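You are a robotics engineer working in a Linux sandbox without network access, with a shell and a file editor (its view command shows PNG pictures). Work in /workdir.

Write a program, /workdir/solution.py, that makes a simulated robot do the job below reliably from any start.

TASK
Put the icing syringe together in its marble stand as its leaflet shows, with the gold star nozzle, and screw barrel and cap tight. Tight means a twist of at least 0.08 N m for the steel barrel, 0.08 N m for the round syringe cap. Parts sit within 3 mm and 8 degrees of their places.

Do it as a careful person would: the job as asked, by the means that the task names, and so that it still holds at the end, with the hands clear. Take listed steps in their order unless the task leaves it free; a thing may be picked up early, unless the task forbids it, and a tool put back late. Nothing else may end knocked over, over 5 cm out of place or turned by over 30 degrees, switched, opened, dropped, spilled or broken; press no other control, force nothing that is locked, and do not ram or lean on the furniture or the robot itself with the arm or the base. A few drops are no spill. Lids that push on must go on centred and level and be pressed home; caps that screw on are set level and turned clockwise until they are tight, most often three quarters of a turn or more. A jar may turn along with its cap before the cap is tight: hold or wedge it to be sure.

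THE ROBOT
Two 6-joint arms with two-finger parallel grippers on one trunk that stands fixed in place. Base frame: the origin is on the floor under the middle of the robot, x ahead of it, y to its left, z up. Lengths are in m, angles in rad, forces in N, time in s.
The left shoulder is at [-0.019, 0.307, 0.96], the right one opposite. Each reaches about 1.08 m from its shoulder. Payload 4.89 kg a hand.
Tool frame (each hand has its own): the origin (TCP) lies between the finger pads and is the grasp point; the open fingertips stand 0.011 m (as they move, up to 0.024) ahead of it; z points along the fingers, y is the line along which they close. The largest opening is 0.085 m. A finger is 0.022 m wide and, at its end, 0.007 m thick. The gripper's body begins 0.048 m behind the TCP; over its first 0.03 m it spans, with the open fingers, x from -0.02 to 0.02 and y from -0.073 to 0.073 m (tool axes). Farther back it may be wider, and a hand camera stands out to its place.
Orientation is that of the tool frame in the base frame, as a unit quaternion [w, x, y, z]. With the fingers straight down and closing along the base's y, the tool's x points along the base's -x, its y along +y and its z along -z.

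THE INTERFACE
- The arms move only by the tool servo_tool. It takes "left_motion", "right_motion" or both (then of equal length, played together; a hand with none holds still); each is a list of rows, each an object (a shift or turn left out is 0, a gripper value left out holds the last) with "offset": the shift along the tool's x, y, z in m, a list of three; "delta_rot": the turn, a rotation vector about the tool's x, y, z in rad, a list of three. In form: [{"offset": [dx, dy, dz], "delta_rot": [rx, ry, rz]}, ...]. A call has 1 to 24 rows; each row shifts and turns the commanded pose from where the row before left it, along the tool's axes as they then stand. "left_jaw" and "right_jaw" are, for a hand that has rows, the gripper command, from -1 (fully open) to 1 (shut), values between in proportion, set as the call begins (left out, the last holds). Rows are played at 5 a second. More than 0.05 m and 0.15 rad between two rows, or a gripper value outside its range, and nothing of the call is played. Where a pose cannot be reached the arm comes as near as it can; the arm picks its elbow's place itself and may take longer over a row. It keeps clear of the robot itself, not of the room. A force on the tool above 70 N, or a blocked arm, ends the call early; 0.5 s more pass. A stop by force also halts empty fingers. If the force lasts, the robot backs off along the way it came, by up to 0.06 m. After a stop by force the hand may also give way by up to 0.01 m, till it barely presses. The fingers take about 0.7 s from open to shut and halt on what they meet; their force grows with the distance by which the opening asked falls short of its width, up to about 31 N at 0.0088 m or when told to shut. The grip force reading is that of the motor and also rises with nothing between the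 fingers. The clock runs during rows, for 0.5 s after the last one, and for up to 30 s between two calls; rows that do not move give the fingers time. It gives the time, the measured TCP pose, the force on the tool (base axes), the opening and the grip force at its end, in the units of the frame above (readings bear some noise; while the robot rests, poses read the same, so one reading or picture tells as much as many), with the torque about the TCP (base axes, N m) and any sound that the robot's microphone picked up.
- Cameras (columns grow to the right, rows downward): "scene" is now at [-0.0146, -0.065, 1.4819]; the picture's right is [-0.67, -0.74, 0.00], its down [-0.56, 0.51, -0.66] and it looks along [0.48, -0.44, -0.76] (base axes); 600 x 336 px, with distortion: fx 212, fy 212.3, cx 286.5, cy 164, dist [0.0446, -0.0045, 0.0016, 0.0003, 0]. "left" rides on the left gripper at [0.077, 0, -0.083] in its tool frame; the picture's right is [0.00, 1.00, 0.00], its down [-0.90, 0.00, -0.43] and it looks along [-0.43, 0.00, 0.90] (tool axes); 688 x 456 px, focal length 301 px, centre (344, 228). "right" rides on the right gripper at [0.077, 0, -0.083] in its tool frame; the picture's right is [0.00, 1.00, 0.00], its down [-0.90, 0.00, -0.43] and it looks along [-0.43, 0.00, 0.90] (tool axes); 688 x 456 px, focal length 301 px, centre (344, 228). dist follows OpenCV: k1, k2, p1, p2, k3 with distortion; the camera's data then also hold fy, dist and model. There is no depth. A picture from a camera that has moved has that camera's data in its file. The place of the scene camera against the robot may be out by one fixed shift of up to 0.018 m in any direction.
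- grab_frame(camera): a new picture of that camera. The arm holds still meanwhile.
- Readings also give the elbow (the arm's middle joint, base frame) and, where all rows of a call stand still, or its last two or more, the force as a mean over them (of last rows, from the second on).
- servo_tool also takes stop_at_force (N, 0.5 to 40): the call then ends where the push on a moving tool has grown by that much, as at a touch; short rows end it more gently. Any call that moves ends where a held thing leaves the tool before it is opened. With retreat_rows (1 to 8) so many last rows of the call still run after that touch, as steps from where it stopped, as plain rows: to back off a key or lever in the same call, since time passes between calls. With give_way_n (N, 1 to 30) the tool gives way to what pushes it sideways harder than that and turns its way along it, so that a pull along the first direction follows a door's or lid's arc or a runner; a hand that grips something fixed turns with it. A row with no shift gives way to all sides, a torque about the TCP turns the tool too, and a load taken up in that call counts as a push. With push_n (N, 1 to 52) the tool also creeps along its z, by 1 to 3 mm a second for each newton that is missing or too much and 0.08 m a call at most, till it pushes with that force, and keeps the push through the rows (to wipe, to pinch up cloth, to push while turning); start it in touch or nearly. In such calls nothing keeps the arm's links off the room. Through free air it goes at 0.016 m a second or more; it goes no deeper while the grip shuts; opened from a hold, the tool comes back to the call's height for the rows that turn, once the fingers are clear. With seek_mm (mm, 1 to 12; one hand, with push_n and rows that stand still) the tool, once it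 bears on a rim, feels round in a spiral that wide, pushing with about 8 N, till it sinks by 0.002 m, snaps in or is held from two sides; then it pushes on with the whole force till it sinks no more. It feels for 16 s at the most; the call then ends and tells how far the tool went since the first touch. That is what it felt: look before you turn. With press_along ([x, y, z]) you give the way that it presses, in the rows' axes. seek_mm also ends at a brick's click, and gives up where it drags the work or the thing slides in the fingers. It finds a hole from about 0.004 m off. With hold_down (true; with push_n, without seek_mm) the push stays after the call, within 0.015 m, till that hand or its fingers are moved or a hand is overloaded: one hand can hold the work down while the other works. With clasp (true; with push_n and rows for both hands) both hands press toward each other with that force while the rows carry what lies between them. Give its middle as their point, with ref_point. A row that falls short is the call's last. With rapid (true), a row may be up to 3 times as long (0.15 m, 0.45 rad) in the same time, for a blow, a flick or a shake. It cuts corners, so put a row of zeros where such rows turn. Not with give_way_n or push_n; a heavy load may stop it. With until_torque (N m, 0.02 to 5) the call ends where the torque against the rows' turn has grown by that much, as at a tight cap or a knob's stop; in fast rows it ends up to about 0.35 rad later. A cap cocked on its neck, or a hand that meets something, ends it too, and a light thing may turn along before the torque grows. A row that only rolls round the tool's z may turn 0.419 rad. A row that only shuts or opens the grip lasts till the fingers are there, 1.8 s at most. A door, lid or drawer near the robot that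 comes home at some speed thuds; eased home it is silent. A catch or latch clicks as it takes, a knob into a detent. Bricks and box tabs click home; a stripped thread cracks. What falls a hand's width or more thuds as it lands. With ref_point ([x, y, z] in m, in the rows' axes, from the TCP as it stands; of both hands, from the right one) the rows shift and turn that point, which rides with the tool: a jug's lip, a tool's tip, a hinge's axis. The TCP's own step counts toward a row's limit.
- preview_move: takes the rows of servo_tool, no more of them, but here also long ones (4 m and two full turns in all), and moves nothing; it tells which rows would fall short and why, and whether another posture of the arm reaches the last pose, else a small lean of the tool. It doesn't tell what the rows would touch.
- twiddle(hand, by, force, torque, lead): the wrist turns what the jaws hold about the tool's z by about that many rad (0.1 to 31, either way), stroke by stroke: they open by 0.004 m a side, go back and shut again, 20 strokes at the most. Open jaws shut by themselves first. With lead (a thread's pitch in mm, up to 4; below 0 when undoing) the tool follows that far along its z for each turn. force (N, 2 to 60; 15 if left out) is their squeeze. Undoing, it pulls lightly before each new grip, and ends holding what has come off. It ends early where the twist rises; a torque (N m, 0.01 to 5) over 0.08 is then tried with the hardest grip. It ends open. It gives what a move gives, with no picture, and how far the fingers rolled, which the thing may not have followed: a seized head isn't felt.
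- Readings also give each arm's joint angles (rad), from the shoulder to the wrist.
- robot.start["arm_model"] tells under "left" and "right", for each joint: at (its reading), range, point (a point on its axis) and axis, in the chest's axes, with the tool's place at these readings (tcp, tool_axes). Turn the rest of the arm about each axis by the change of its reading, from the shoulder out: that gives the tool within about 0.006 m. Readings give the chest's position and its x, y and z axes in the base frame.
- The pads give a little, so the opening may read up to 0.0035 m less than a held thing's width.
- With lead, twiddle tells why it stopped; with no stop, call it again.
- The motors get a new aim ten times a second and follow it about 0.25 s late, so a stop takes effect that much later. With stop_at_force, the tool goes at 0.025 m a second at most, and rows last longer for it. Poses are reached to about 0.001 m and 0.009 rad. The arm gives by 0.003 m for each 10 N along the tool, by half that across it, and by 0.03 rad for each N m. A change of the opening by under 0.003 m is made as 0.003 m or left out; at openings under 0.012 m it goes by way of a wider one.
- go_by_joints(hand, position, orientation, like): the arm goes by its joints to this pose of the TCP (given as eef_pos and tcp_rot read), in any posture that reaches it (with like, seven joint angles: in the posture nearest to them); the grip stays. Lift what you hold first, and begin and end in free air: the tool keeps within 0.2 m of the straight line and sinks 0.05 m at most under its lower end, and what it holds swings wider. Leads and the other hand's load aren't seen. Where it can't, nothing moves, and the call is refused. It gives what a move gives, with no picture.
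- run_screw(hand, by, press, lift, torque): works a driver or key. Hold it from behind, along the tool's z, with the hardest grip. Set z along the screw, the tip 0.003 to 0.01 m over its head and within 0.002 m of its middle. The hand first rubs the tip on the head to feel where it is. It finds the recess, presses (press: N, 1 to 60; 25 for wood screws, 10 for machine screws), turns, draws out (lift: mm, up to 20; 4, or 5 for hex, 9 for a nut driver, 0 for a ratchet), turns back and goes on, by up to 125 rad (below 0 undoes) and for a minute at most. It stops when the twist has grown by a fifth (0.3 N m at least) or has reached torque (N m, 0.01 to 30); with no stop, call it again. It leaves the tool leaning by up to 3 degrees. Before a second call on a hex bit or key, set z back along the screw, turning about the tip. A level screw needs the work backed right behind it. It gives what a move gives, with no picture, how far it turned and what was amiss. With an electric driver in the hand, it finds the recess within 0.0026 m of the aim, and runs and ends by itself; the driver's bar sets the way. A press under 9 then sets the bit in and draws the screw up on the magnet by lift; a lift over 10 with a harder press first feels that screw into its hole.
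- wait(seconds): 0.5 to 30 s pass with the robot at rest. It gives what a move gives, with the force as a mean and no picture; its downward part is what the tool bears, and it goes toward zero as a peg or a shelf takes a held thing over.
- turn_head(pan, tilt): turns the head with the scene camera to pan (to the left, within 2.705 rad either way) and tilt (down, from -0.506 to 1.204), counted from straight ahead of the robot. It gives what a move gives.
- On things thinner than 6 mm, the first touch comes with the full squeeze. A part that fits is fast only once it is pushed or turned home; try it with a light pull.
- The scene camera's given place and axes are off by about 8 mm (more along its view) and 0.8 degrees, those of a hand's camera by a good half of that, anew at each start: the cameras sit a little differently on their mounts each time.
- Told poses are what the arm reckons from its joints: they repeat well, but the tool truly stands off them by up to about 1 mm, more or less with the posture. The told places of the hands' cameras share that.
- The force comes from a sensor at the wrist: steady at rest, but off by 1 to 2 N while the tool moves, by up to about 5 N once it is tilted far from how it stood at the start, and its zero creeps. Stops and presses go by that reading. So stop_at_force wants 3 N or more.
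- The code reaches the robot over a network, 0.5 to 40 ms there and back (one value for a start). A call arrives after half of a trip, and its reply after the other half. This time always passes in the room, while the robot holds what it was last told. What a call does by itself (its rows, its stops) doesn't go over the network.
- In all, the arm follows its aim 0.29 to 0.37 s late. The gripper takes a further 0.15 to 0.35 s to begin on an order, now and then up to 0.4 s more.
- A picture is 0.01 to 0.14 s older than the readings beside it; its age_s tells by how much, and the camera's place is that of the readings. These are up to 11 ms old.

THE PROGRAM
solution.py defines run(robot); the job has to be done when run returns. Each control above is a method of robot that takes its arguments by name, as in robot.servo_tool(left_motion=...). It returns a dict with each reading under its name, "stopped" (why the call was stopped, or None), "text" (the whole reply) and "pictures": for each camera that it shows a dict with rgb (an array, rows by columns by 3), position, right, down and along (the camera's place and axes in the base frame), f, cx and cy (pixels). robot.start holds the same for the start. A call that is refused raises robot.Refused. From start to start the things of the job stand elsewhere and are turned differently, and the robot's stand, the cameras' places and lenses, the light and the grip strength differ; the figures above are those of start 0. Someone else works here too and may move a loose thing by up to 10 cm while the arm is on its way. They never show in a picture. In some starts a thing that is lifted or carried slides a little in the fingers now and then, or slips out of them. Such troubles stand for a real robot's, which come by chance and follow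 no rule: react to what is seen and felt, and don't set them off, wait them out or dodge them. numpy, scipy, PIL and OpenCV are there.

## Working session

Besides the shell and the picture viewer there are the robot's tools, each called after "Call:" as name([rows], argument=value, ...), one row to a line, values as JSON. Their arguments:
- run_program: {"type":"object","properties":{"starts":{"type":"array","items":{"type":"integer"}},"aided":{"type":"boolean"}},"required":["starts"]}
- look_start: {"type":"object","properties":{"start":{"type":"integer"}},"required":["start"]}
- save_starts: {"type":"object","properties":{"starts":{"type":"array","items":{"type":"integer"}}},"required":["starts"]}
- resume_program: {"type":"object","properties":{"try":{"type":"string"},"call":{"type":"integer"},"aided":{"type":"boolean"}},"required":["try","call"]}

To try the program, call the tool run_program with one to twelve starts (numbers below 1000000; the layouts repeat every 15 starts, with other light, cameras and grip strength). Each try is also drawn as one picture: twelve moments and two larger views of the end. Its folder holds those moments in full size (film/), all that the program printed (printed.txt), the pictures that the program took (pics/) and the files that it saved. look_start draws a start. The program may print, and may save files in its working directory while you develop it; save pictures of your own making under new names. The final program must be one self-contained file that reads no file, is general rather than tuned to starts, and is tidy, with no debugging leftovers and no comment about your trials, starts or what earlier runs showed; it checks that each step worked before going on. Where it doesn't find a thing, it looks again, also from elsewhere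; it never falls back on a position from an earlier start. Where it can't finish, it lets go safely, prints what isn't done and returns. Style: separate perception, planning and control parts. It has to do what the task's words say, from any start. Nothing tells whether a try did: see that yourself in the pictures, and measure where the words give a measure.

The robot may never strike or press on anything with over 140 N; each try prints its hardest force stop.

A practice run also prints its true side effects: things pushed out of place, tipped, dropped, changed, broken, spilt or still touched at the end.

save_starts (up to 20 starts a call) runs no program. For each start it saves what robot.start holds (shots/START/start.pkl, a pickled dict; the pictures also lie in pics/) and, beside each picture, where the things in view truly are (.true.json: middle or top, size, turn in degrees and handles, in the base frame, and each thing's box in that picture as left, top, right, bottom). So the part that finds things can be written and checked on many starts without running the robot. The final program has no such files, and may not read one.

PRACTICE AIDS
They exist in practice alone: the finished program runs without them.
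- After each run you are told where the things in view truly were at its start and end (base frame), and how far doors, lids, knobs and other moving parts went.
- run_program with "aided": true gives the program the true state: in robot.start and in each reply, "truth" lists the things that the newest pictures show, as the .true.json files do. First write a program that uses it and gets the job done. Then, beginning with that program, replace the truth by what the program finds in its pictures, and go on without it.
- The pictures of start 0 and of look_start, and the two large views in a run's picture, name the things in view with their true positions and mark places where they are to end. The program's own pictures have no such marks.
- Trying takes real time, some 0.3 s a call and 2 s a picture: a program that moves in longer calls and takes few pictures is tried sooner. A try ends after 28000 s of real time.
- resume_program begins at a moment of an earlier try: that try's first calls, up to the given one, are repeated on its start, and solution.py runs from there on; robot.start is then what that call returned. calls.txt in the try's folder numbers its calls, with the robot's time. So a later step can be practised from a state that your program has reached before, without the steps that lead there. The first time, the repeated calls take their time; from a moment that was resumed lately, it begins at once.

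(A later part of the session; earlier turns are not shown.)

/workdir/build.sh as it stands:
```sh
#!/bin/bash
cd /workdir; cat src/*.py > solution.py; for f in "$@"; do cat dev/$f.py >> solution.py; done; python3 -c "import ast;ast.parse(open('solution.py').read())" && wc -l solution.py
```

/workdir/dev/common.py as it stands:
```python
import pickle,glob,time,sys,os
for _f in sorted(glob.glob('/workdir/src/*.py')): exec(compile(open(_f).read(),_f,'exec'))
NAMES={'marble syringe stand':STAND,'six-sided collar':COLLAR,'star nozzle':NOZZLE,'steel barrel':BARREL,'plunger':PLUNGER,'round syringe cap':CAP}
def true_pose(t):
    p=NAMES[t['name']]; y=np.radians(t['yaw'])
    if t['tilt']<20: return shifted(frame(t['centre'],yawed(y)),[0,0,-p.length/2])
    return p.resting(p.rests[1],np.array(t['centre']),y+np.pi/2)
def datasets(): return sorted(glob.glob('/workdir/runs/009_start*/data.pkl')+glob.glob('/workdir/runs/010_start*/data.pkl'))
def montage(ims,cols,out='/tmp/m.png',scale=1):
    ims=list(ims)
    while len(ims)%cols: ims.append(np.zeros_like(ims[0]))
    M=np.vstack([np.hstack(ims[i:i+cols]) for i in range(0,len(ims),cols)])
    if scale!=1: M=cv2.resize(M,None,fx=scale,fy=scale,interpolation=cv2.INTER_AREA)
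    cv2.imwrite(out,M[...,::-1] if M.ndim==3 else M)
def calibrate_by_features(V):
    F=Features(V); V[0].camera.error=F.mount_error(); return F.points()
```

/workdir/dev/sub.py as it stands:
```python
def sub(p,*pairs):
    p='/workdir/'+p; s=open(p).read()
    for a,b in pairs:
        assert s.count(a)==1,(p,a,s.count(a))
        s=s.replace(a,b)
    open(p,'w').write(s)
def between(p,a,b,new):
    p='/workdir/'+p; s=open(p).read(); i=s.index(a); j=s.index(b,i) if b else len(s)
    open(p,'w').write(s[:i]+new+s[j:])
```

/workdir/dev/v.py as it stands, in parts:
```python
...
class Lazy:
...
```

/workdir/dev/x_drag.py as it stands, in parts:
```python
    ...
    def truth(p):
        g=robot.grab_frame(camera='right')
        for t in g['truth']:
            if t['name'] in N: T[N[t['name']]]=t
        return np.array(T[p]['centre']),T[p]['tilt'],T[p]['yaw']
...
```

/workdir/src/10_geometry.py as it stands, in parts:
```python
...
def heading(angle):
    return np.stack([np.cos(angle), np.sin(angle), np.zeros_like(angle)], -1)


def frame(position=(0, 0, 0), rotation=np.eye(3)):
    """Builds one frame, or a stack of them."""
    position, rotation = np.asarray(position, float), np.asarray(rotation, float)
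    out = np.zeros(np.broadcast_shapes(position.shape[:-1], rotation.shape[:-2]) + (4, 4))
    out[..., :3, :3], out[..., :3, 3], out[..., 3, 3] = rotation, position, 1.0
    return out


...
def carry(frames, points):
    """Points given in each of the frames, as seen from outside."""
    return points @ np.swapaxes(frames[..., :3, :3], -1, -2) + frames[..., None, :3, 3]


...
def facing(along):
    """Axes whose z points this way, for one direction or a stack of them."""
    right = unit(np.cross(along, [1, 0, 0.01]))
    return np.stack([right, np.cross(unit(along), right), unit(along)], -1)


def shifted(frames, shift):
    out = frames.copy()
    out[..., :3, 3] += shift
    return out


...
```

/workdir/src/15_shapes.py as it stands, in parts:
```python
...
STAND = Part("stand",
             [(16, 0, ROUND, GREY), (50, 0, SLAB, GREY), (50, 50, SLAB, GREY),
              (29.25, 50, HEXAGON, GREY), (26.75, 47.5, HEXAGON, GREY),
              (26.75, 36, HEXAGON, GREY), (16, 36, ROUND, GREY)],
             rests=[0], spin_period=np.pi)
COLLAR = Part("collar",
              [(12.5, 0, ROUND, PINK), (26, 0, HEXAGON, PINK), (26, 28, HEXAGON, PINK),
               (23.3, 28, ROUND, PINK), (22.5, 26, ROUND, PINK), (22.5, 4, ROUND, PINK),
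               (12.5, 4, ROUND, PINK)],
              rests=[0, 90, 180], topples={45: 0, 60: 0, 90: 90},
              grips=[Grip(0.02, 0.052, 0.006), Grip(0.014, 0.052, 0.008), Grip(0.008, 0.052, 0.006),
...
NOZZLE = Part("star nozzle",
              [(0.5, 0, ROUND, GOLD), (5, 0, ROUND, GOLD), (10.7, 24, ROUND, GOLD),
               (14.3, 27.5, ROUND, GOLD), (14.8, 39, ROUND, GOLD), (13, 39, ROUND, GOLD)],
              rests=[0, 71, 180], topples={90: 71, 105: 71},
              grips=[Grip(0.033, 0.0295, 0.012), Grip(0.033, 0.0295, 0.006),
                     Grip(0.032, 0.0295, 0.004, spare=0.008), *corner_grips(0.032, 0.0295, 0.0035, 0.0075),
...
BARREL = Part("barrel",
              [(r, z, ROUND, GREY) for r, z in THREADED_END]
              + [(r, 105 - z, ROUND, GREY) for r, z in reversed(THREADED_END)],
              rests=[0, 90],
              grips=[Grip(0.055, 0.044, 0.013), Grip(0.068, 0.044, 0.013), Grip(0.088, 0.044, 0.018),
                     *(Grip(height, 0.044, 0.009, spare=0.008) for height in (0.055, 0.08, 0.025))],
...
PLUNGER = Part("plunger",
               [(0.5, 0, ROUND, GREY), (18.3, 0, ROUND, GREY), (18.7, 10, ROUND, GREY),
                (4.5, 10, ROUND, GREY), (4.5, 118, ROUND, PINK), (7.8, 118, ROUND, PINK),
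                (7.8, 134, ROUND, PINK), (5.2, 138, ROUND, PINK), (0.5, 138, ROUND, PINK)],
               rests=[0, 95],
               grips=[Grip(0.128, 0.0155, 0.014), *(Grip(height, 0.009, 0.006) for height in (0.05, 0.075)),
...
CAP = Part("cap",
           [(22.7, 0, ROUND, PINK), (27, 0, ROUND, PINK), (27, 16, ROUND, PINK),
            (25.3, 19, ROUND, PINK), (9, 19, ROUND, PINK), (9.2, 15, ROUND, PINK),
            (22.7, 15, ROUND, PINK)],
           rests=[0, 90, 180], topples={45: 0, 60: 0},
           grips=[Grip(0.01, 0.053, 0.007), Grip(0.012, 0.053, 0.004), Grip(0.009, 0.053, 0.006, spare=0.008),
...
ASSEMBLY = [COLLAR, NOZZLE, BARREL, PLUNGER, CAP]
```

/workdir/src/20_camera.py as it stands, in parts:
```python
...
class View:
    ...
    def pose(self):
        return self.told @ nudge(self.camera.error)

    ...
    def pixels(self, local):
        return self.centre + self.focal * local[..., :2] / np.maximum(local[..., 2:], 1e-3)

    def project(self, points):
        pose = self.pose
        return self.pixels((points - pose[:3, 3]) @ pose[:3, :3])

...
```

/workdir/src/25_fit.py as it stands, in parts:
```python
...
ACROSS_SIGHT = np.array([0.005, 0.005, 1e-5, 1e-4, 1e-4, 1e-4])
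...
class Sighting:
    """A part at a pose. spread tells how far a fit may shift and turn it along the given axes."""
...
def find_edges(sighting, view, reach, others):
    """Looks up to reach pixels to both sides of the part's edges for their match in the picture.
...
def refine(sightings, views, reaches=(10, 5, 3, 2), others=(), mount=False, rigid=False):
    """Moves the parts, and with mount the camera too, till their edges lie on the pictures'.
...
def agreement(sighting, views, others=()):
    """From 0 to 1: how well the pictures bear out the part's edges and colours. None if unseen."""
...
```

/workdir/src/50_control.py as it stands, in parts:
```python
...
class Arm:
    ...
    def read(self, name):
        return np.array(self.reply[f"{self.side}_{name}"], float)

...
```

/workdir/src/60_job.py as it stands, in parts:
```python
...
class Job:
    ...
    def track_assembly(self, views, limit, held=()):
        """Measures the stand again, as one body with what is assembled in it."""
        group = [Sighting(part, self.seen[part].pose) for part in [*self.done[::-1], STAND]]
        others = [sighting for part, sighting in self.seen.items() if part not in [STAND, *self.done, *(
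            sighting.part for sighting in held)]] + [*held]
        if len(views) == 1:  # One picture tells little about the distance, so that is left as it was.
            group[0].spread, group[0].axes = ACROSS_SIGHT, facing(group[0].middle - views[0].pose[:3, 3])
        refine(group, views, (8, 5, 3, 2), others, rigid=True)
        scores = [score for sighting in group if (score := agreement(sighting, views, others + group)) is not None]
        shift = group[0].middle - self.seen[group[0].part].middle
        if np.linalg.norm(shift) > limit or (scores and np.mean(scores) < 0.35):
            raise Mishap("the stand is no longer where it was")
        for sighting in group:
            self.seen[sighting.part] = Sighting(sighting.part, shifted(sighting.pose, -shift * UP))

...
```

```bash
cd /workdir; cat src/50_control.py; cat dev/debug.py; cat dev/lg.sh; grep -n "" runs/022_start60/log.txt | cut -c1-220 | grep -n -B14 -A12 "stand is no longer"
```

```text
# ======================================================================================
# CONTROL: moving, gripping and feeling with one arm
# ======================================================================================

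ROWS_PER_CALL = 24
THREAD_LEAD = 0.003 / (2 * np.pi)
SNUG, FIRM, TIGHT = 0.06, 0.12, 0.2


class Mishap(Exception):
    """A step went otherwise than planned; the job looks again and tries anew."""


class Stuck(Exception):
    """The job can't go on."""


def rows_through(frames):
    steps = invert(frames[:-1]) @ frames[1:]
    turns = Rotation.from_matrix(steps[:, :3, :3]).as_rotvec()
    return [{"offset": step[:3, 3].tolist(), "delta_rot": rotation.tolist()} for step, rotation in zip(steps, turns)]


class Arm:
    def __init__(self, robot, side):
        self.robot, self.side, self.reply = robot, side, robot.start
        self.kinematics, self.camera = Kinematics(robot.start, side), Camera()
        self.offset, self.mount, self.calibrated = np.zeros(3), None, False
        self.holding, self.held_width = None, 0.0

    def read(self, name):
        return np.array(self.reply[f"{self.side}_{name}"], float)

    @property
    def tool(self):
        rotation = Rotation.from_quat(np.roll(self.read("tcp_rot"), -1)).as_matrix()
        return frame(self.read("eef_pos") + self.offset, rotation)

    @property
    def gap(self):
        return float(self.read("finger_gap"))

    @property
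    def twist(self):
        """The torque that resists a clockwise turn about the fingers' direction."""
        return -self.read("moment") @ self.tool[:3, 2]

    def look(self):
        view = View(self.robot.grab_frame(camera=self.side)["pictures"][self.side], self.camera, self.tool, self.gap)
        self.mount = invert(view.tool) @ view.pose
        return view

    def servo(self, rows, gap=None, **options):
        """Plays one call. Tells whether the touch or twist asked for has ended it."""
        options[f"{self.side}_motion"] = rows
        if gap is not None:
            options[f"{self.side}_jaw"] = float(np.clip(1 - 2 * gap / FULL_GAP, -1, 1))
        try:
            self.reply = self.robot.servo_tool(**options)
        except self.robot.Refused as refusal:
            raise Mishap(f"a move was refused: {refusal}") from refusal
        stop = self.reply["stopped"]
        if self.holding and self.gap < self.held_width - 0.006:
            part, self.holding = self.holding, None
            raise Mishap(f"the {part.name} slipped out of the fingers")
        if stop and "asked" not in stop and "seek_mm" not in options:
            raise Mishap(f"a move was stopped: {stop}")
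        return bool(stop)

    def play(self, frames, gap=None, **options):
        for first in range(0, len(frames), ROWS_PER_CALL):
            if self.servo(rows_through(np.array([self.tool, *frames[first:first + ROWS_PER_CALL]])), gap, **options):
                return True
        return False

    def can_follow(self, corners):
        """Asks the robot whether it would keep clear of itself on the way through these frames."""
        path = self.kinematics.path([self.tool, *corners], 0.04, 0.13)
        picks = np.unique(np.linspace(0, len(path) - 1, ROWS_PER_CALL + 1).round().astype(int))
        try:
            preview = self.robot.preview_move(**{f"{self.side}_motion": rows_through(path[picks])})
        except self.robot.Refused:
            return False
        return "every row is in reach" in preview["text"]

    def move(self, *corners, gap=None):
        """Goes through the frames, with a pause in each, and checks that it has arrived."""
        frames, last = [], self.tool
        for corner in corners:
            if max(difference(last, corner)) > 0.002 or corner is corners[-1]:
                frames += [*self.kinematics.path([last, corner], 0.03 if self.holding else 0.04, 0.13)[1:], corner]
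                last = corner
        self.play(frames, gap)
        distance, angle = difference(self.tool, corners[-1])
        if distance > 0.006 or angle > 0.04:
            raise Mishap("the hand did not arrive")

    def feel(self, goal, force=5.0):
        """Goes slowly toward the frame. Tells whether it touched something first."""
        return self.play(self.kinematics.path([self.tool, goal], 0.004, 0.03)[1:], stop_at_force=force)

    def seek(self, width=4.0, force=8.0):
        """Presses the held part down and feels round for the hole."""
        down = self.tool[:3, :3].T @ -UP
        self.servo([{}] * 3, push_n=force, seek_mm=width, press_along=down.tolist())

    def set_gap(self, gap):
        self.holding = None
        self.servo([{}] * 2, gap)

    def grip(self, part, width):
        self.set_gap(0.0)
        if abs(self.gap - width) > 0.004:
            raise Mishap(f"the fingers did not close on the {part.name}")
        self.holding, self.held_width = part, self.gap

    def wind(self, angle, step, **options):
        """Turns clockwise and follows the thread down."""
        count = int(np.clip(np.ceil(angle / step), 1, ROWS_PER_CALL))
        step = min(step, angle / count)
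        advance = 0.0 if "push_n" in options else THREAD_LEAD * step
        return self.servo([{"offset": [0, 0, advance], "delta_rot": [0, 0, step]}] * count, **options)

    def stroke(self, angle, engage):
        """Screws the held part on by up to this angle. Tells whether it got tight.

        Where the twist rises it goes on in small steps, so that the stand is not turned along.
        """
        slack, start, wary, firm = self.twist, self.read("joint angles")[-1], 2, 0
        if engage:
            wary = 4 * self.wind(0.5, 0.04, push_n=6.0, until_torque=SNUG)
        for _ in range(80):
            turned = abs(self.read("joint angles")[-1] - start)
            if turned > angle - 0.05:
                break
            if not wary:
                wary = 4 * self.wind(angle - turned, 0.06, until_torque=SNUG)
                continue
            self.wind(0.02 if firm else 0.03, 0.03)
            twist = self.twist - slack
            wary, firm = 4 if twist > 0.7 * SNUG else wary - 1, firm + (twist > FIRM)
            if twist > TIGHT or firm > 14:
                return True
        return False


# ---- development wrapper (not in the final file) ----
import pickle as _pk, time as _tm, traceback as _tb
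_NAMES={'marble syringe stand':STAND,'six-sided collar':COLLAR,'star nozzle':NOZZLE,'steel barrel':BARREL,'plunger':PLUNGER,'round syringe cap':CAP}
_LOG=[]; _T={}; _VIEWS=[]; _S={'t':0,'tag':''}
def _l(*a): _LOG.append('%6.1f '%_S['t']+' '.join(str(np.round(x,1).tolist()) if isinstance(x,np.ndarray) else ('%.2f'%x if isinstance(x,float) else str(x)) for x in a))
def _err(s): return (s.middle-_T[s.part]['centre'])*1000 if s.part in _T else ''
class _R:
    def __init__(s,r): s.r=r; s.start=r.start; s.Refused=r.Refused
    def __getattr__(s,n):
        def f(**k):
            g=getattr(s.r,n)(**k)
            for t in g.get('truth') or []:
                if t['name'] in _NAMES: _T[_NAMES[t['name']]]=t
            _S['t']=g.get('time',_S['t'])
            if n=='preview_move' and 'every row is in reach' not in g['text']: _S['pv']=1; _l('PREVIEW',_S['tag'],g['text'][g['text'].find('('):][:90].replace('\n',' '))
            return g
        return f
def _wrap(cls,name,after):
    old=getattr(cls,name)
    def new(self,*a,**k):
        tag=_S['tag']
        if cls is Job and name not in('track','travel','track_assembly'): _S['tag']=name+' '+(a[0].name if a and isinstance(a[0],Part) else '')
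        try: r=old(self,*a,**k)
        except Mishap as m:
            if not hasattr(m,'l'): m.l=1; _l('MISHAP in',_S['tag'],m,*[x for p in ASSEMBLY[len(_S['job'].done):][:1] if p in _T for x in('TRUE',_T[p]['centre'],_T[p]['tilt'])])
            raise
        except Stuck: raise
        except Exception as m:
            if not hasattr(m,'l'): m.l=1; _l('MISHAP EXC',_tb.format_exc()[-700:])
            raise
        finally: _S['tag']=tag
        after(self,r,*a,**k); return r
    setattr(cls,name,new)
def _servo(s,r,rows,gap=None,**k):
    if k: _l('  servo',len(rows),'+'.join(q[:5] for q in k),'stop' if r else '','tcp',s.tool[:3,3]*1000,'F',s.read('wrist_force'),'tw %.3f'%s.twist,'q6 %.2f'%s.read('joint angles')[-1],'g %.1f'%(s.gap*1000),str(s.reply['stopped'])[30:90] if 'seek_mm' in k else '')
    elif s.holding and len(rows)==1: _l('  step tw %.3f'%s.twist,'q6 %.2f'%s.read('joint angles')[-1],'F',s.read('wrist_force'))
_wrap(Arm,'servo',_servo)
_wrap(Arm,'grip',lambda s,r,p,w:_l('grip',p.name,'g %.1f'%(s.gap*1000),'F',s.read('wrist_force'),'tw %.3f'%s.twist))
_wrap(Arm,'look',lambda s,v:_VIEWS.append(dict(tag=_S['tag'],pic=dict(v.picture),tool=v.tool,gap=v.gap,side=s.side,error=s.camera.error.copy(),colour=s.camera.table_colour,time=_S['t'],truth=list(_T.values()),seen={p.name:q.pose.copy() for p,q in _S['job'].seen.items()})))
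_wrap(Job,'find_work',lambda s,r:_l('centre',s.centre*1000,s.arm.side))
_wrap(Job,'identify',lambda s,r,v:_l('identify',len(v.views),*[x for q in s.seen.values() for x in('|',q.part.name[-3:],float(q.score),'t%d'%np.degrees(q.tilt)+'L'*(q.spread is LOOSE),_err(q),'T%s'%_T.get(q.part,{}).get('tilt')) if q.score]))
_wrap(Job,'survey',lambda s,r:_l('survey cam',s.arm.camera.error*1000,'stand',_err(s.seen[STAND]),'cpu',_tm.process_time()))
_wrap(Job,'track',lambda s,r,p,v,*a:_l('track',p.name,_S['tag'][:8],agreement(r,v,s.others(p)),_err(r),'at',r.middle[:2]*1000))
_wrap(Job,'track_assembly',lambda s,r,v,lim,held=():_l('assembly',_S['tag'][:12],*[x for p in [STAND,*s.done] for x in('|',p.name[-3:],agreement(s.seen[p],v,[q for q in s.others(p) if q.part not in [h.part for h in held]]+list(held)),_err(s.seen[p]))]))
_wrap(Job,'sight_in_seat',lambda s,r,p,v:_l('inseat',p.name,len(v),float(r.score),'off',(r.middle-p.middle(s.seat(p)))*1000,'tilt',float(np.degrees(r.tilt)),'err',_err(r),_T.get(p,{}).get('tilt')))
_wrap(Job,'sight_in_hand',lambda s,r,p,ih,sl,v:_l('inhand',p.name,float(r.score),'d',(r.middle-p.middle(ih))*1000,'rot',np.degrees(Rotation.from_matrix(r.pose[:3,:3]@ih[:3,:3].T).as_rotvec()),'true',(carry(invert(v.tool),np.array([_T[p]['centre']]))[0]-p.middle(ih))*1000 if p in _T else ''))
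_wrap(Job,'begin_transfer',lambda s,t,p:t and _l('TRANSFER',p.name,t.arm.side,'g%d'%p.grips.index(t.grip),'final' if t.final else 'to t%d'%round(np.degrees(np.arccos(t.target[2,2]))),np.degrees(tool_angles(t.take[:3,:3])),np.degrees(tool_angles(t.leave[:3,:3]))))
_wrap(Job,'lower',lambda s,r,p,t,ih,**k:_l('lower',r,'foot-target',((s.arm.tool@ih)[:3,3]-(s.aim(p,t,ih)@ih)[:3,3])*1000,'F',s.arm.read('wrist_force')))
_wrap(Job,'read_barrel',lambda s,r:_l('barrel dir',float(s.seen[BARREL].pose[:3,2]@heading(np.radians(_T[BARREL]['yaw']))) if BARREL in _T else ''))
_wrap(Job,'travel',lambda s,r,*a:r or _l('no way'))
_wrap(Job,'shove',lambda s,r,p:_l('SHOVED',p.name))
_wrap(Job,'look_closer',lambda s,r,p:_l('closer',p.name,float(s.seen[p].score),'t%d'%np.degrees(s.seen[p].tilt),_err(s.seen[p]),_T[p]['tilt']))
for _n in('screw','pick','transfer','inspect','back_off','advance'): _wrap(Job,_n,lambda s,r,*a,_n=_n:_n=='screw' and _l('SCREWED',r))
_mc=rim_gleam
def rim_gleam(*a):
    r=_mc(*a); _l('gleam end',a[1],r and float(r)); return r
_init=Job.__init__
def _i(s,r): _init(s,r); _S['job']=s
Job.__init__=_i
_run=run
def run(robot):
    try: _run(_R(robot))
    except Exception: print(_tb.format_exc()[-900:])
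    _l('END cpu',_tm.process_time(),len(_VIEWS),'pictures')
    open('log.txt','w').write('\n'.join(_LOG)+'\n'); _pk.dump(dict(views=_VIEWS,start=dict(robot.start)),open('views.pkl','wb'))
#!/bin/bash
# brief log of runs matching $1
for d in /workdir/runs/$1*/; do echo "== $d"; grep -E "${2:-MISHAP|SCREWED|END|no way|barrel dir|lower False}" $d/log.txt | sed "s/{'stand.*//" | cut -c1-${3:-170}; done
35-35: 191.1 assembly inspect star | and 0.76 [2.3, 2.0, -0.0] | lar 0.63 [0.6, 1.1, -0.0]
36-36: 191.1 inseat star nozzle 2 0.68 off [-0.4, 0.1, 0.1] tilt 0.00 err [1.2, 1.2, 0.6] 0
37-37: 194.9 track barrel read_bar 0.68 [0.4, 0.8, -0.1] at [509.4, -446.2]
38-38: 194.9 gleam end 1 0.45
39-39: 204.1 track barrel read_bar 0.68 [2.8, 1.9, -0.1] at [511.8, -445.1]
40-40: 204.1 gleam end 0 0.02
41-41: 204.1 barrel dir 1.00
42-42: 212.2 TRANSFER barrel right g0 final [0.3, -0.0, 15.0] [-96.8, 0.0, -75.0]
43-43: 212.2 track barrel pick bar 0.54 [1.5, 1.6, -0.1] at [510.5, -445.4]
44-44: 216.5   servo 18 stop_  tcp [506.1, -445.6, 769.8] F [0.7, 0.2, 0.1] tw 0.027 q6 -0.41 g 60.1 
45-45: 216.5 track barrel pick bar 0.39 [0.6, 1.3, -0.1] at [509.6, -445.7]
46-46: 218.8 grip barrel g 43.9 F [0.7, 0.4, 0.8] tw 0.046
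47-47: 218.8 inhand barrel 0.79 d [1.1, -0.3, -2.2] rot [-0.1, -0.3, -0.3] true [0.6, -0.4, -0.3]
48-48: 228.3 inhand barrel 0.72 d [-0.6, 0.1, -0.1] rot [0.0, -0.4, 0.1] true [-1.4, 0.0, 1.1]
49:49: 228.3 MISHAP in transfer barrel the stand is no longer where it was TRUE [0.598, -0.551, 0.869] 0
50-50: 238.0 inhand barrel 0.79 d [-0.6, 0.2, 0.6] rot [0.0, -0.3, 0.2] true [-1.6, -0.4, 2.2]
51-51: 241.7   servo 7 stop_ stop tcp [505.6, -444.7, 770.0] F [0.6, 0.4, -0.4] tw 0.013 q6 -0.40 g 43.6 
52-52: 241.7 lower True foot-target [-0.5, 0.3, 0.5] F [0.6, 0.4, -0.4]
53-53: 249.3   servo 13 stop_  tcp [474.5, -444.6, 885.3] F [1.0, 0.5, -0.6] tw 0.011 q6 -0.44 g 72.4 
54-54: 276.8 assembly identify  | and 0.86 [2.4, 1.5, -0.0] | lar 0.58 [0.8, 0.5, -0.0] | zle 0.41 [1.4, 0.7, 0.5]
55-55: 276.8 inseat barrel 8 0.14 off [0.2, 1.1, -2.5] tilt 0.00 err [90.0, -86.4, 73.0] 90
56-56: 276.8 identify 8 | rel 0.70 t89 [2.3, 1.8, -0.1] T90 | ger 0.73 t0 [3.7, 0.4, 0.0] T0 | cap 0.87 t0 [2.8, 0.5, 0.5] T0
57-57: 276.8 survey cam [-0.6, 2.3, 5.4, 1.7, 3.3, 0.7] stand [2.4, 1.5, -0.0] cpu 58.30
58-58: 313.9 track barrel read_bar 0.65 [2.1, 1.8, -0.1] at [511.1, -461.2]
59-59: 313.9 gleam end 1 0.07
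60-60: 323.3 track barrel read_bar 0.64 [1.3, 0.6, -0.1] at [510.3, -462.4]
61-61: 323.3 gleam end 0 0.52
```

```bash
cd /workdir; cat dev/idx.py dev/v.py; python3 dev/idx.py 022_start60 | sed -n 1,60p
```

```text
import sys,pickle,glob
d=pickle.load(open(sorted(glob.glob('/workdir/runs/%s*/views.pkl'%sys.argv[1]))[-1],'rb')); last=None
for i,v in enumerate(d['views']):
    if v['tag']!=last: print('|',i,v['tag'],round(v['time']),end=' '); last=v['tag']
print()
# viewer: python3 dev/v.py RUN i j k ... [-o] (overlay of beliefs) [-c cols] [-s scale]
import sys
exec(open('/workdir/dev/common.py').read())
def loadrun(r):
    f=r if r.endswith('.pkl') else sorted(glob.glob('/workdir/runs/%s*/views.pkl'%r))[-1]
    d=pickle.load(open(f,'rb')); V=[]
    col={v['side']:v['colour'] for v in d['views'] if v['colour'] is not None}
    return d,col
class Lazy:
    def __init__(s,r,final=False):
        s.d,s.col=loadrun(r); s.c={}; s.raw=s.d['views']; s.final=final
    def __len__(s): return len(s.raw)
    def __getitem__(s,i):
        if isinstance(i,slice): return [s[j] for j in range(len(s))[i]]
        if i not in s.c:
            v=s.raw[i]; err=v['error']
            if s.final or not err.any(): err=[w for w in s.raw if w['side']==v['side']][-1]['error']
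            V=View(v['pic'],Camera(err.copy(),s.col.get(v['side'])),v['tool'],v['gap']); V.tag=v['tag']; V.time=v['time']
            V.truth={NAMES[t['name']]:t for t in v['truth']}; P={p.name:p for p in NAMES.values()}
            V.seen={P[n]:Sighting(P[n],q) for n,q in v['seen'].items()}; s.c[i]=V
        return s.c[i]
def draw(v,sightings=(),gamma=.75,label=None):
    im=np.uint8(255*(v.rgb/255)**gamma).copy()
    for s in sightings:
        e=find_edges(s,v,2,sightings)
        if e is not None:
            for p,o in zip(v.pixels(e[0]),e[5]): cv2.circle(im,tuple(np.int32(p*16)),16,(0,0,255) if o else (0,255,255),-1,cv2.LINE_AA,4)
    if label: cv2.putText(im,label,(4,18),0,.6,(255,255,0),2)
    return im
def crop(v,s,size=340,over=True,others=(),pad=14,label=None,pts=None):
    P=v.project(carry(s.pose,s.part.centres) if pts is None else pts); c=(P.max(0)+P.min(0))/2; z=size/((P.max(0)-P.min(0)).max()+pad)
    A=np.array([[z,0,size/2-z*c[0]],[0,z,size/2-z*c[1]]]); im=cv2.warpAffine(np.uint8(255*(v.rgb/255)**.7),A,(size,size),flags=cv2.INTER_CUBIC)
    e=find_edges(s,v,2,others) if over else None
    if e is not None:
        for p,o in zip((v.pixels(e[0])-c)*z+size/2,e[5]): cv2.circle(im,tuple(np.int32(p*16)),14,(0,0,255) if o else (0,255,255),-1,cv2.LINE_AA,4)
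    if label: cv2.putText(im,label,(4,16),0,.5,(255,255,0),1,cv2.LINE_AA)
    return im
if __name__=='__main__':
    a=sys.argv[1:]; opt=lambda k,d:(lambda i:(a.pop(i),a.pop(i))[1])(a.index(k)) if k in a else d
    cols=int(opt('-c',2)); sc=float(opt('-s',1)); over='-o' in a; a=[x for x in a if x!='-o']
    L=Lazy(a[0]); montage([draw(L[int(i)],list(L[int(i)].seen.values()) if over else (),label=i+' '+L[int(i)].tag) for i in a[1:]],cols,scale=sc)
| 0 find_work  9 | 1 survey  16 | 11 pick collar 66 | 13 survey  86 | 21 pick collar 126 | 24 transfer collar 137 | 25 inspect collar 152 | 27 pick star nozzle 161 | 30 transfer star nozzle 172 | 31 inspect star nozzle 186 | 33 read_barrel  195 | 35 pick barrel 212 | 38 transfer barrel 228 | 39 back_off  238 | 40 survey  258 | 48 read_barrel  314 | 50 pick barrel 327 | 53 survey  350 | 61 read_barrel  395 | 63 pick barrel 411 | 66 transfer barrel 424 | 68 inspect barrel 466 | 70 screw barrel 481 | 71 inspect barrel 566 | 73 pick plunger 574 | 76 transfer plunger 585 | 77 inspect plunger 604 | 79 pick cap 613 | 82 transfer cap 624 | 83 inspect cap 645 | 85 screw cap 658 | 86 inspect cap 759 
```

```bash
cd /workdir; python3 dev/v.py 022_start60 38 66 31 32 -o -c 2
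```

```text
(no output)
```

View /tmp/m.png

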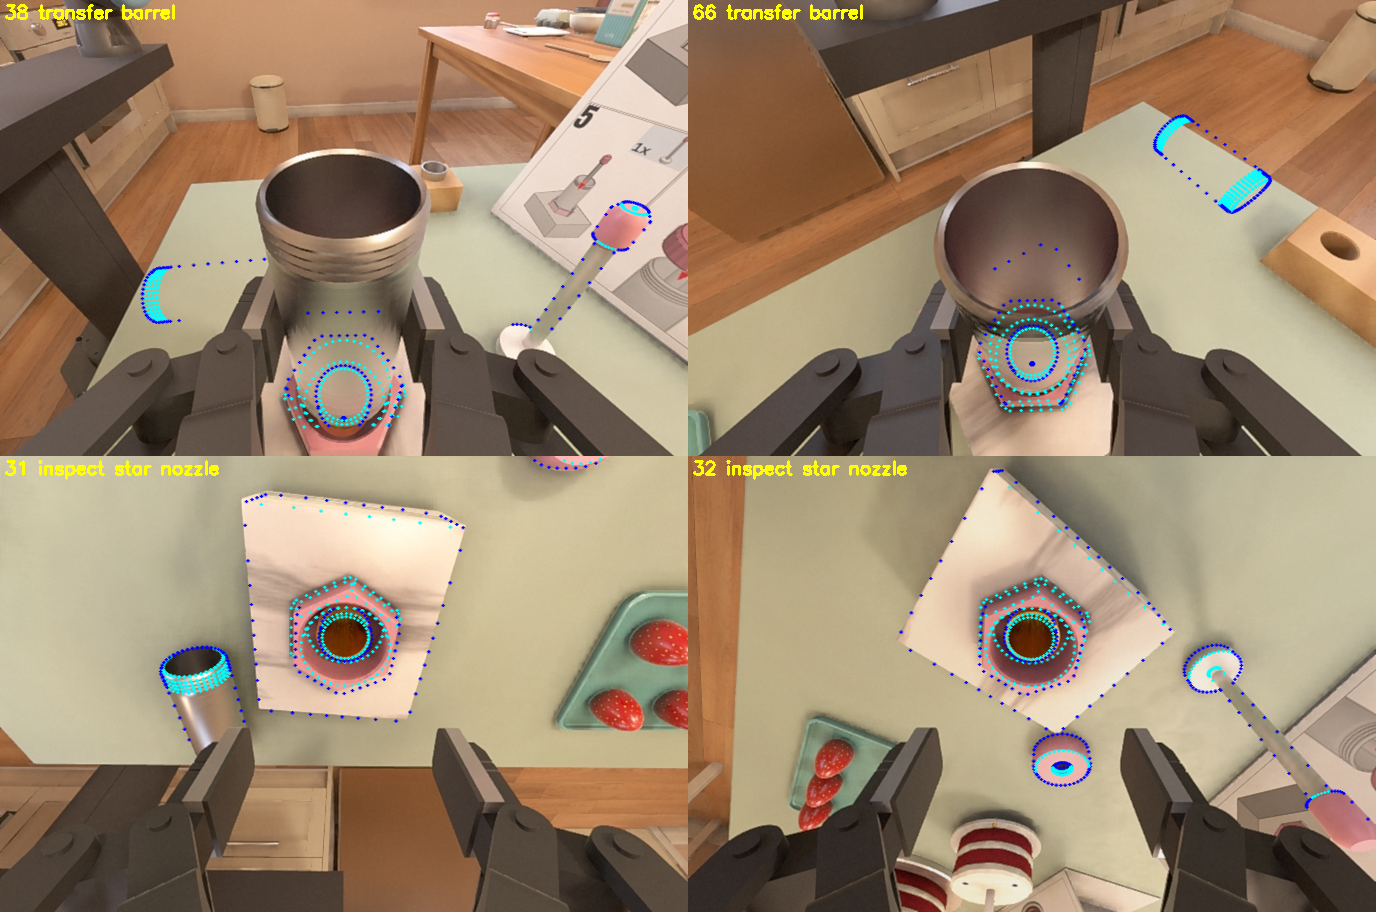

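```bash
cd /workdir; cat > /tmp/a.py <<'E'
exec(open('/workdir/dev/v.py').read().split("if __name__")[0])
L=Lazy('022_start60'); v=L[38]
group=[Sighting(p,v.seen[p].pose) for p in (NOZZLE,COLLAR,STAND)]
t=v.truth[BARREL]; held=Sighting(BARREL,frame(np.array(t['centre'])-[0,0,.0525]))
others=[v.seen[p] for p in (PLUNGER,CAP)]+[held]
pts=carry(group[1].pose,COLLAR.centres)
def cr(g):
    P=v.project(pts); c=(P.max(0)+P.min(0))/2; z=3;size=660
    A=np.array([[z,0,size/2-z*c[0]],[0,z,size/2-z*c[1]]]); im=cv2.warpAffine(np.uint8(255*(v.rgb/255)**.7),A,(size,size),flags=cv2.INTER_CUBIC)
    for s in g:
        e=find_edges(s,v,2,others+g)
        if e is not None:
            for p,o in zip((v.pixels(e[0])-c)*z+size/2,e[5]): cv2.circle(im,tuple(np.int32(p*16)),30,(0,0,255) if o else (0,255,255),-1,cv2.LINE_AA,4)
    return im
a=cr(group); print([agreement(s,[v],others+group) for s in group])
old=group[0].middle
group[0].spread, group[0].axes = ACROSS_SIGHT, facing(group[0].middle - v.pose[:3, 3])
refine(group,[v],(8,5,3,2),others,rigid=True)
print((group[0].middle-old)*1000,[agreement(s,[v],others+group) for s in group])
montage([a,cr(group)],2)
E
python3 /tmp/a.py
```

```text
[None, np.float64(0.3677356339673223), np.float64(0.14627878290838547)]
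[-1.18874843 -2.44118964 -0.88632614] [np.float64(0.13320371975394174), np.float64(0.7295492311524998), np.float64(0.17779658801992757)]
```

View /tmp/m.png

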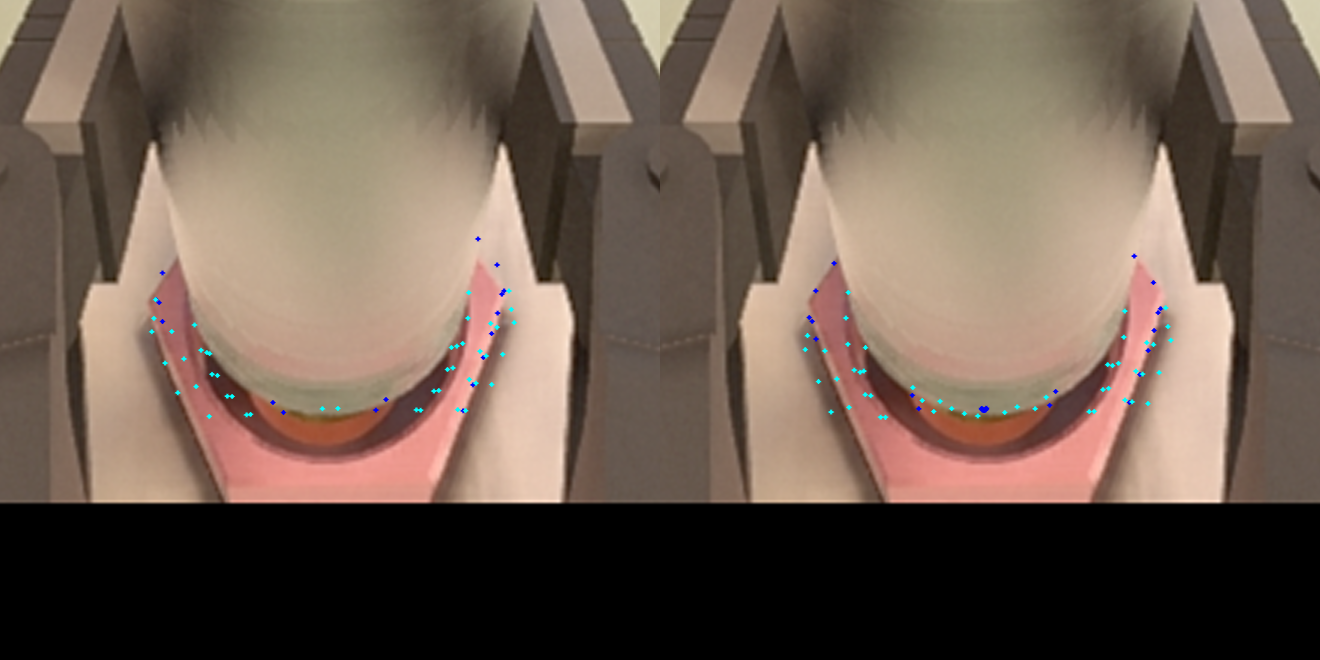

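```bash
cd /workdir; cat > /tmp/e.py <<'E'
exec(open('/workdir/dev/sub.py').read())
sub('src/60_job.py',("(scores and np.mean(scores) < 0.35)","max(scores, default=1.0) < 0.38"))
E
python3 /tmp/e.py; grep -h "assembly" runs/02[012]*/log.txt | python3 -c "
import sys,re
import numpy as np
M=[]
for l in sys.stdin:
    s=[float(x) for x in re.findall(r'\| \w+ (\d\.\d+)',l)]
    if s: M.append((max(s),l[:130].strip()))
M.sort(); print(len(M))
for m in M[:8]: print(m)
"; grep -B3 -A3 "stand is no" runs/022_start63/log.txt | cut -c1-200; python3 dev/idx.py 022_start63
```

```text
302
(0.5, '319.1 assembly transfer bar | and 0.25 [-0.8, -0.0, -0.0] | lar 0.50 [-0.7, 0.4, -0.0] | zle None [-1.0, 0.1, 0.5]')
(0.62, '424.4 assembly transfer bar | and 0.37 [2.2, 0.4, -0.0] | lar 0.62 [0.6, -0.6, -0.0] | zle None [1.2, -0.4, 0.5]')
(0.63, '232.3 assembly transfer bar | and 0.47 [1.5, 1.3, -0.0] | lar 0.63 [0.6, 0.9, -0.0] | zle None [1.7, 1.4, 0.5]')
(0.65, '109.6 assembly identify  | and 0.65 [-0.3, 0.3, -0.0]')
(0.68, '379.9 assembly transfer sta | and 0.68 [-0.4, 0.8, -0.0] | lar 0.62 [-1.1, 0.4, -0.0]')
(0.68, '400.0 assembly transfer bar | and 0.68 [0.5, -0.6, -0.0] | lar 0.57 [0.2, -1.0, -0.0] | zle 0.67 [0.6, -0.6, 0.5]')
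(0.69, '103.0 assembly identify  | and 0.69 [0.7, -0.7, -0.0]')
(0.69, '207.6 assembly transfer bar | and 0.29 [-1.6, -2.3, 0.0] | lar 0.69 [-1.1, -1.9, 0.0] | zle None [-0.4, -2.2, 0.5]')
  69.0 grip collar g 51.9 F [-0.1, 0.3, 0.1] tw 0.000
  69.0 inhand collar 0.82 d [-0.7, -0.1, 1.2] rot [0.0, -0.0, 0.0] true [1.9, 0.7, 0.0]
  73.4 inhand collar 0.71 d [-0.6, -0.1, -0.2] rot [-0.0, 0.0, 0.0] true [2.2, 1.2, -1.5]
  73.4 MISHAP in transfer collar the stand is no longer where it was TRUE [0.653, -0.516, 0.816] 0
  77.2 inhand collar 0.75 d [0.3, -0.0, -0.6] rot [0.0, -0.0, 0.0] true [2.6, 0.5, -1.6]
  80.7   servo 6 stop_ stop tcp [515.9, -518.6, 774.7] F [0.6, -0.1, 0.7] tw 0.010 q6 -0.32 g 51.9 
  80.7 lower True foot-target [-0.1, -0.3, 0.0] F [0.6, -0.1, 0.7]
  88.4   servo 13 stop_  tcp [515.1, -518.0, 893.8] F [0.8, 0.0, 0.1] tw -0.010 q6 -0.32 g 80.3 
 114.3 MISHAP in identify  the stand is no longer where it was TRUE [0.515, -0.518, 0.754] 0
 114.3 inseat collar 8 0.00 off [0.8, -0.7, -1.2] tilt 0.00 err [96.2, -72.6, 34.8] 0
 114.3 identify 8 | lar 0.89 t0 [1.3, 0.6, -0.0] T0 | zle 0.43 t0 [1.6, 0.2, 0.5] T0 | rel 0.68 t89 [2.0, -0.1, -0.1] T90 | ger 0.70 t0 [2.0, -0.2, 0.0] T0 | cap 0.92 t0 [0.9, 0.4, 0.5] T0
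 114.3 survey cam [1.2, 3.4, 6.8, 7.3, 3.1, -4.7] stand [1.4, 0.1, -0.0] cpu 30.75
| 0 find_work  6 | 1 survey  13 | 11 pick collar 63 | 14 transfer collar 73 | 15 back_off  77 | 16 survey  96 | 24 pick collar 138 | 27 transfer collar 149 | 28 inspect collar 164 | 30 pick star nozzle 172 | 33 transfer star nozzle 182 | 34 inspect star nozzle 196 | 36 read_barrel  204 | 38 pick barrel 220 | 41 transfer barrel 237 | 42 inspect barrel 259 | 44 screw barrel 273 | 45 inspect barrel 355 | 47 pick plunger 364 | 50 transfer plunger 374 | 51 inspect plunger 393 | 53 pick cap 403 | 56 transfer cap 414 | 57 inspect cap 432 | 59 screw cap 445 | 60 inspect cap 525 
```

```bash
cd /workdir; ./build.sh; cat > /tmp/a.py <<'E'
exec(open('/workdir/dev/v.py').read().split("if __name__")[0])
rng=np.random.default_rng(0); out=[]
for r in ['022_start6%d'%i for i in range(10)]:
    L=Lazy(r)
    for i,w in enumerate(L.raw):
        if not w['tag'].startswith('transfer'): continue
        v=L[i]; part=[p for p in ASSEMBLY if p.name==w['tag'][9:]][0]; done=ASSEMBLY[:ASSEMBLY.index(part)]
        if part not in v.truth: continue
        t=v.truth[part]; held=Sighting(part,frame(np.array(t['centre'])-[0,0,part.length/2]))
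        if np.linalg.norm((held.middle-v.seen[STAND].middle)[:2])>.01: continue
        for k in range(4):
            d=heading(rng.uniform(0,6.3))*rng.uniform(.02,.09)
            group=[Sighting(p,shifted(v.seen[p].pose,d)) for p in [*done[::-1],STAND]]
            others=[q for p,q in v.seen.items() if p not in [STAND,*done,part]]+[held]
            old=group[0].middle
            group[0].spread, group[0].axes = ACROSS_SIGHT, facing(group[0].middle - v.pose[:3, 3])
            refine(group,[v],(8,5,3,2),others,rigid=True)
            sc=[s for g in group if (s:=agreement(g,[v],others+group)) is not None]
            sh=np.linalg.norm(group[0].middle-old)
            out.append((max(sc,default=1),sh*1000,np.linalg.norm(d)*1000,part.name,r,i))
out.sort(reverse=True); print(len(out))
for o in out[:14]: print(o)
E
python3 /tmp/a.py
```

```text
1870 solution.py
212
(1, np.float64(5.836717195990061), np.float64(24.625774770685233), 'barrel', '022_start62', 27)
(1, np.float64(4.577658833976649), np.float64(24.6683006136971), 'barrel', '022_start62', 27)
(1, np.float64(1.8330509474316854), np.float64(89.6567553664727), 'barrel', '022_start61', 28)
(1, np.float64(1.493252802673166), np.float64(65.3032658101975), 'barrel', '022_start60', 38)
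(1, np.float64(1.46032890024346), np.float64(60.948787615797485), 'barrel', '022_start68', 28)
(1, np.float64(0.6515490278033798), np.float64(21.119421066650037), 'barrel', '022_start62', 27)
(1, np.float64(4.579669976578771e-13), np.float64(55.89311062834545), 'barrel', '022_start62', 27)
(np.float64(0.7051579289192212), np.float64(3.344376920755912), np.float64(57.90228541743642), 'barrel', '022_start60', 38)
(np.float64(0.45885631316855996), np.float64(1.3984585369495783), np.float64(21.25239946278827), 'barrel', '022_start68', 28)
(np.float64(0.45186771655376845), np.float64(2.8327957613105728), np.float64(25.161870937846416), 'plunger', '022_start66', 37)
(np.float64(0.43501484422013165), np.float64(1.5310459142959367), np.float64(88.65847371433611), 'barrel', '022_start60', 66)
(np.float64(0.3880351071303619), np.float64(3.82426354782534), np.float64(42.958760283522174), 'barrel', '022_start67', 27)
(np.float64(0.3770547091555429), np.float64(6.120188945666045), np.float64(61.04102475135491), 'plunger', '022_start66', 37)
(np.float64(0.3716653394365102), np.float64(1.5842239287434572), np.float64(20.342959049200292), 'barrel', '022_start69', 28)
```

```bash
cd /workdir; for f in runs/0{19,20,21,22}*/log.txt; do awk -v f=$f '/TRANSFER/{t=$3" "$4" "$5" "$6" "$7" "$8} /lower /{ if (prev !~ /stop tcp/ && t !~ /(collar|nozzle).*final/) print f,t,$0 } {prev=$0}' $f; done | cut -c1-200; echo; grep -h "lower " runs/022*/log.txt | awk '{print $3,$7}' | tr -d '],' | sort | awk '{printf "%s ",$2}'
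```

```text
runs/020_start51/log.txt barrel right g0 final [-9.3, -0.0,  323.4 lower True foot-target [-0.2, 0.5, 0.5] F [0.3, -0.5, 1.3]
runs/021_start56/log.txt plunger right g3 final [0.0, 0.0,  493.6 lower True foot-target [-0.2, -0.1, -2.6] F [2.3, 0.2, 3.7]

16.7 -0.0 -0.0 -0.0 -0.2 -0.2 -0.3 -0.3 -0.3 -0.5 0.0 0.0 0.0 0.1 0.1 0.1 0.2 0.2 0.2 0.2 0.2 0.2 0.2 0.3 0.3 0.4 0.4 0.5 0.5 0.5 0.5 0.6 1.1 1.9 1.9 2.0 2.2 2.8 2.8 2.9 3.1 3.4 32.0 32.6 32.7 33.3 33.5 33.7 34.2 34.3 35.0 36.1 5.5 
```

```bash
cd /workdir; grep -B6 -A6 "323.4 lower" runs/020_start51/log.txt | cut -c1-200; echo; grep -B6 -A6 "493.6 lower" runs/021_start56/log.txt | cut -c1-200; grep -h -B3 -A7 "lower False" runs/022*/log.txt | cut -c1-200
```

```text
 309.5 track barrel pick bar 0.65 [0.2, 1.0, -0.1] at [685.2, -73.0]
 311.9 grip barrel g 43.7 F [0.5, -0.8, 1.2] tw 0.015
 311.9 inhand barrel 0.65 d [0.3, -0.0, -0.6] rot [0.0, 0.3, -0.1] true [0.0, -0.9, -0.1]
 319.1 inhand barrel 0.83 d [0.8, -0.1, 0.4] rot [0.0, 0.2, -0.1] true [0.0, -1.5, 0.5]
 319.1 assembly transfer bar | and 0.25 [-0.8, -0.0, -0.0] | lar 0.50 [-0.7, 0.4, -0.0] | zle None [-1.0, 0.1, 0.5]
 323.4   servo 10 stop_  tcp [776.0, 28.1, 844.7] F [0.3, -0.5, 1.3] tw -0.025 q6 -0.02 g 43.7 
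 323.4 lower True foot-target [-0.2, 0.5, 0.5] F [0.3, -0.5, 1.3]
 325.9 MISHAP in transfer barrel a move was stopped: stopped in row 2 (right hand): the arm was blocked (forearm on something outside); the commanded pose is now the measured one TRUE [0.784, 0.031, 0
 330.6   servo 13 stop_  tcp [731.9, 3.2, 857.8] F [0.6, 0.0, 2.9] tw -0.022 q6 -0.03 g 73.5 
 357.7 assembly identify  | and 0.87 [-0.7, 0.7, -0.0] | lar 0.33 [-0.5, 1.1, -0.0] | zle 0.20 [0.2, 0.8, 0.5]
 357.7 inseat barrel 8 0.66 off [0.0, 0.3, -4.5] tilt 0.00 err [-0.5, 1.4, -4.0] 0
 357.7 identify 8 | rel 0.66 t0 [-0.5, 1.4, -4.0] T0 | ger 0.78 t0 [-0.1, 0.3, 0.0] T0 | cap 0.91 t0 [-1.2, 0.9, 0.5] T0
 357.7 survey cam [-3.5, 3.7, -3.4, -1.8, -5.3, -0.3] stand [-0.7, 0.7, -0.0] cpu 86.47

 473.4 inhand plunger 0.66 d [-1.2, -0.2, 1.9] rot [0.0, -0.0, 0.0] true [1.4, -0.4, 0.4]
 481.9 inhand plunger 0.48 d [-3.1, -0.1, 1.4] rot [0.0, 0.1, 0.1] true [1.2, -1.1, -2.7]
 481.9 inhand plunger 0.48 d [-3.1, -0.1, 1.4] rot [0.0, 0.1, 0.1] true [1.2, -1.1, -2.7]
 481.9 assembly transfer plu | and None [2.0, 1.6, -0.0] | lar None [1.1, 1.2, -0.0] | zle None [1.2, 1.7, 0.5] | rel None [1.6, 1.0, -0.2]
 492.1   servo 24 stop_  tcp [755.4, -70.5, 934.2] F [2.0, 0.1, 3.7] tw 0.125 q6 -0.00 g 15.7 
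 493.6   servo 4 stop_  tcp [755.2, -70.5, 918.8] F [2.3, 0.2, 3.7] tw 0.118 q6 -0.00 g 15.7 
 493.6 lower True foot-target [-0.2, -0.1, -2.6] F [2.3, 0.2, 3.7]
 520.0 assembly inspect plun | and 0.92 [2.2, 1.7, -0.0] | lar 0.58 [1.3, 1.4, -0.0] | zle None [1.4, 1.9, 0.5] | rel 0.70 [1.8, 1.1, -0.2]
 520.0 inseat plunger 2 0.90 off [0.7, -0.2, -0.2] tilt 0.00 err [1.6, 1.9, -0.2] 0
 525.8 TRANSFER cap right g1 final [19.2, -0.0, 15.0] [21.0, -0.0, 15.0]
 525.8 track cap pick cap 0.99 [1.1, 1.6, 0.5] at [919.1, -112.4]
 531.4   servo 18 stop_  tcp [915.0, -113.3, 768.3] F [0.6, -0.3, 0.4] tw -0.009 q6 0.06 g 70.0 
 531.4 track cap pick cap 0.86 [1.1, 1.2, 0.5] at [919.1, -112.8]
 424.4 inhand barrel 0.69 d [-0.7, -0.1, -1.0] rot [-0.2, 0.5, -0.3] true [-0.5, -0.8, 0.2]
 424.4 assembly transfer bar | and 0.37 [2.2, 0.4, -0.0] | lar 0.62 [0.6, -0.6, -0.0] | zle None [1.2, -0.4, 0.5]
 427.8   servo 10 stop_ stop tcp [604.8, -555.4, 859.7] F [-1.4, 1.6, 1.3] tw -0.076 q6 0.05 g 43.6 
 427.8 lower False foot-target [0.1, 0.5, 16.7] F [-1.4, 1.6, 1.3]
 428.9 inhand barrel 0.69 d [-0.6, 0.1, -0.8] rot [-0.1, 0.4, -0.2] true [-0.7, -0.5, -0.2]
 428.9 assembly transfer bar | and 0.22 [2.8, 0.4, -0.0] | lar 0.69 [1.2, -0.6, -0.0] | zle None [1.8, -0.4, 0.5]
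 432.3   servo 10 stop_ stop tcp [604.7, -554.9, 860.4] F [-0.8, 0.6, 0.0] tw -0.065 q6 0.06 g 43.6 
 452.7   servo 3 push_+seek_+press  tcp [600.8, -553.9, 843.1] F [4.2, 6.1, 6.3] tw 0.227 q6 0.06 g 43.2 
 453.7   servo 2 stop_ stop tcp [601.1, -554.0, 843.1] F [1.1, 4.4, 1.9] tw 0.099 q6 0.06 g 43.2 
 453.7 lower True foot-target [-3.1, 1.6, -0.0] F [1.1, 4.4, 1.9]
 470.8 assembly inspect barr | and 0.81 [1.6, 1.8, -0.0] | lar 0.69 [2.0, 0.9, -0.0] | zle None [1.6, -0.0, 0.5]
```

```bash
cd /workdir; awk 'length>116{print FILENAME":"FNR": "length}' src/*.py; cat dev/sub.py; python3 -m pyflakes solution.py 2>&1 | head; grep -h "step tw" runs/022*/log.txt | awk '{print $4}' | sort -n | tail -12 | tr '\n' ' '
```

```text
src/25_fit.py:222: 122
src/25_fit.py:225: 124
src/25_fit.py:228: 117
src/28_scene.py:20: 121
src/28_scene.py:81: 117
src/40_planning.py:78: 122
src/40_planning.py:149: 118
src/40_planning.py:240: 142
src/40_planning.py:261: 117
src/40_planning.py:262: 119
src/50_control.py:23: 117
src/50_control.py:51: 117
src/50_control.py:74: 117
src/60_job.py:105: 120
src/60_job.py:116: 125
src/60_job.py:243: 117
src/60_job.py:258: 118
src/60_job.py:320: 122
src/60_job.py:508: 118
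def sub(p,*pairs):
    p='/workdir/'+p; s=open(p).read()
    for a,b in pairs:
        assert s.count(a)==1,(p,a,s.count(a))
        s=s.replace(a,b)
    open(p,'w').write(s)
def between(p,a,b,new):
    p='/workdir/'+p; s=open(p).read(); i=s.index(a); j=s.index(b,i) if b else len(s)
    open(p,'w').write(s[:i]+new+s[j:])
python3.13: No module named pyflakes
0.350 0.360 0.410 0.418 0.420 0.430 0.440 0.449 0.450 0.480 0.500 0.570 
```

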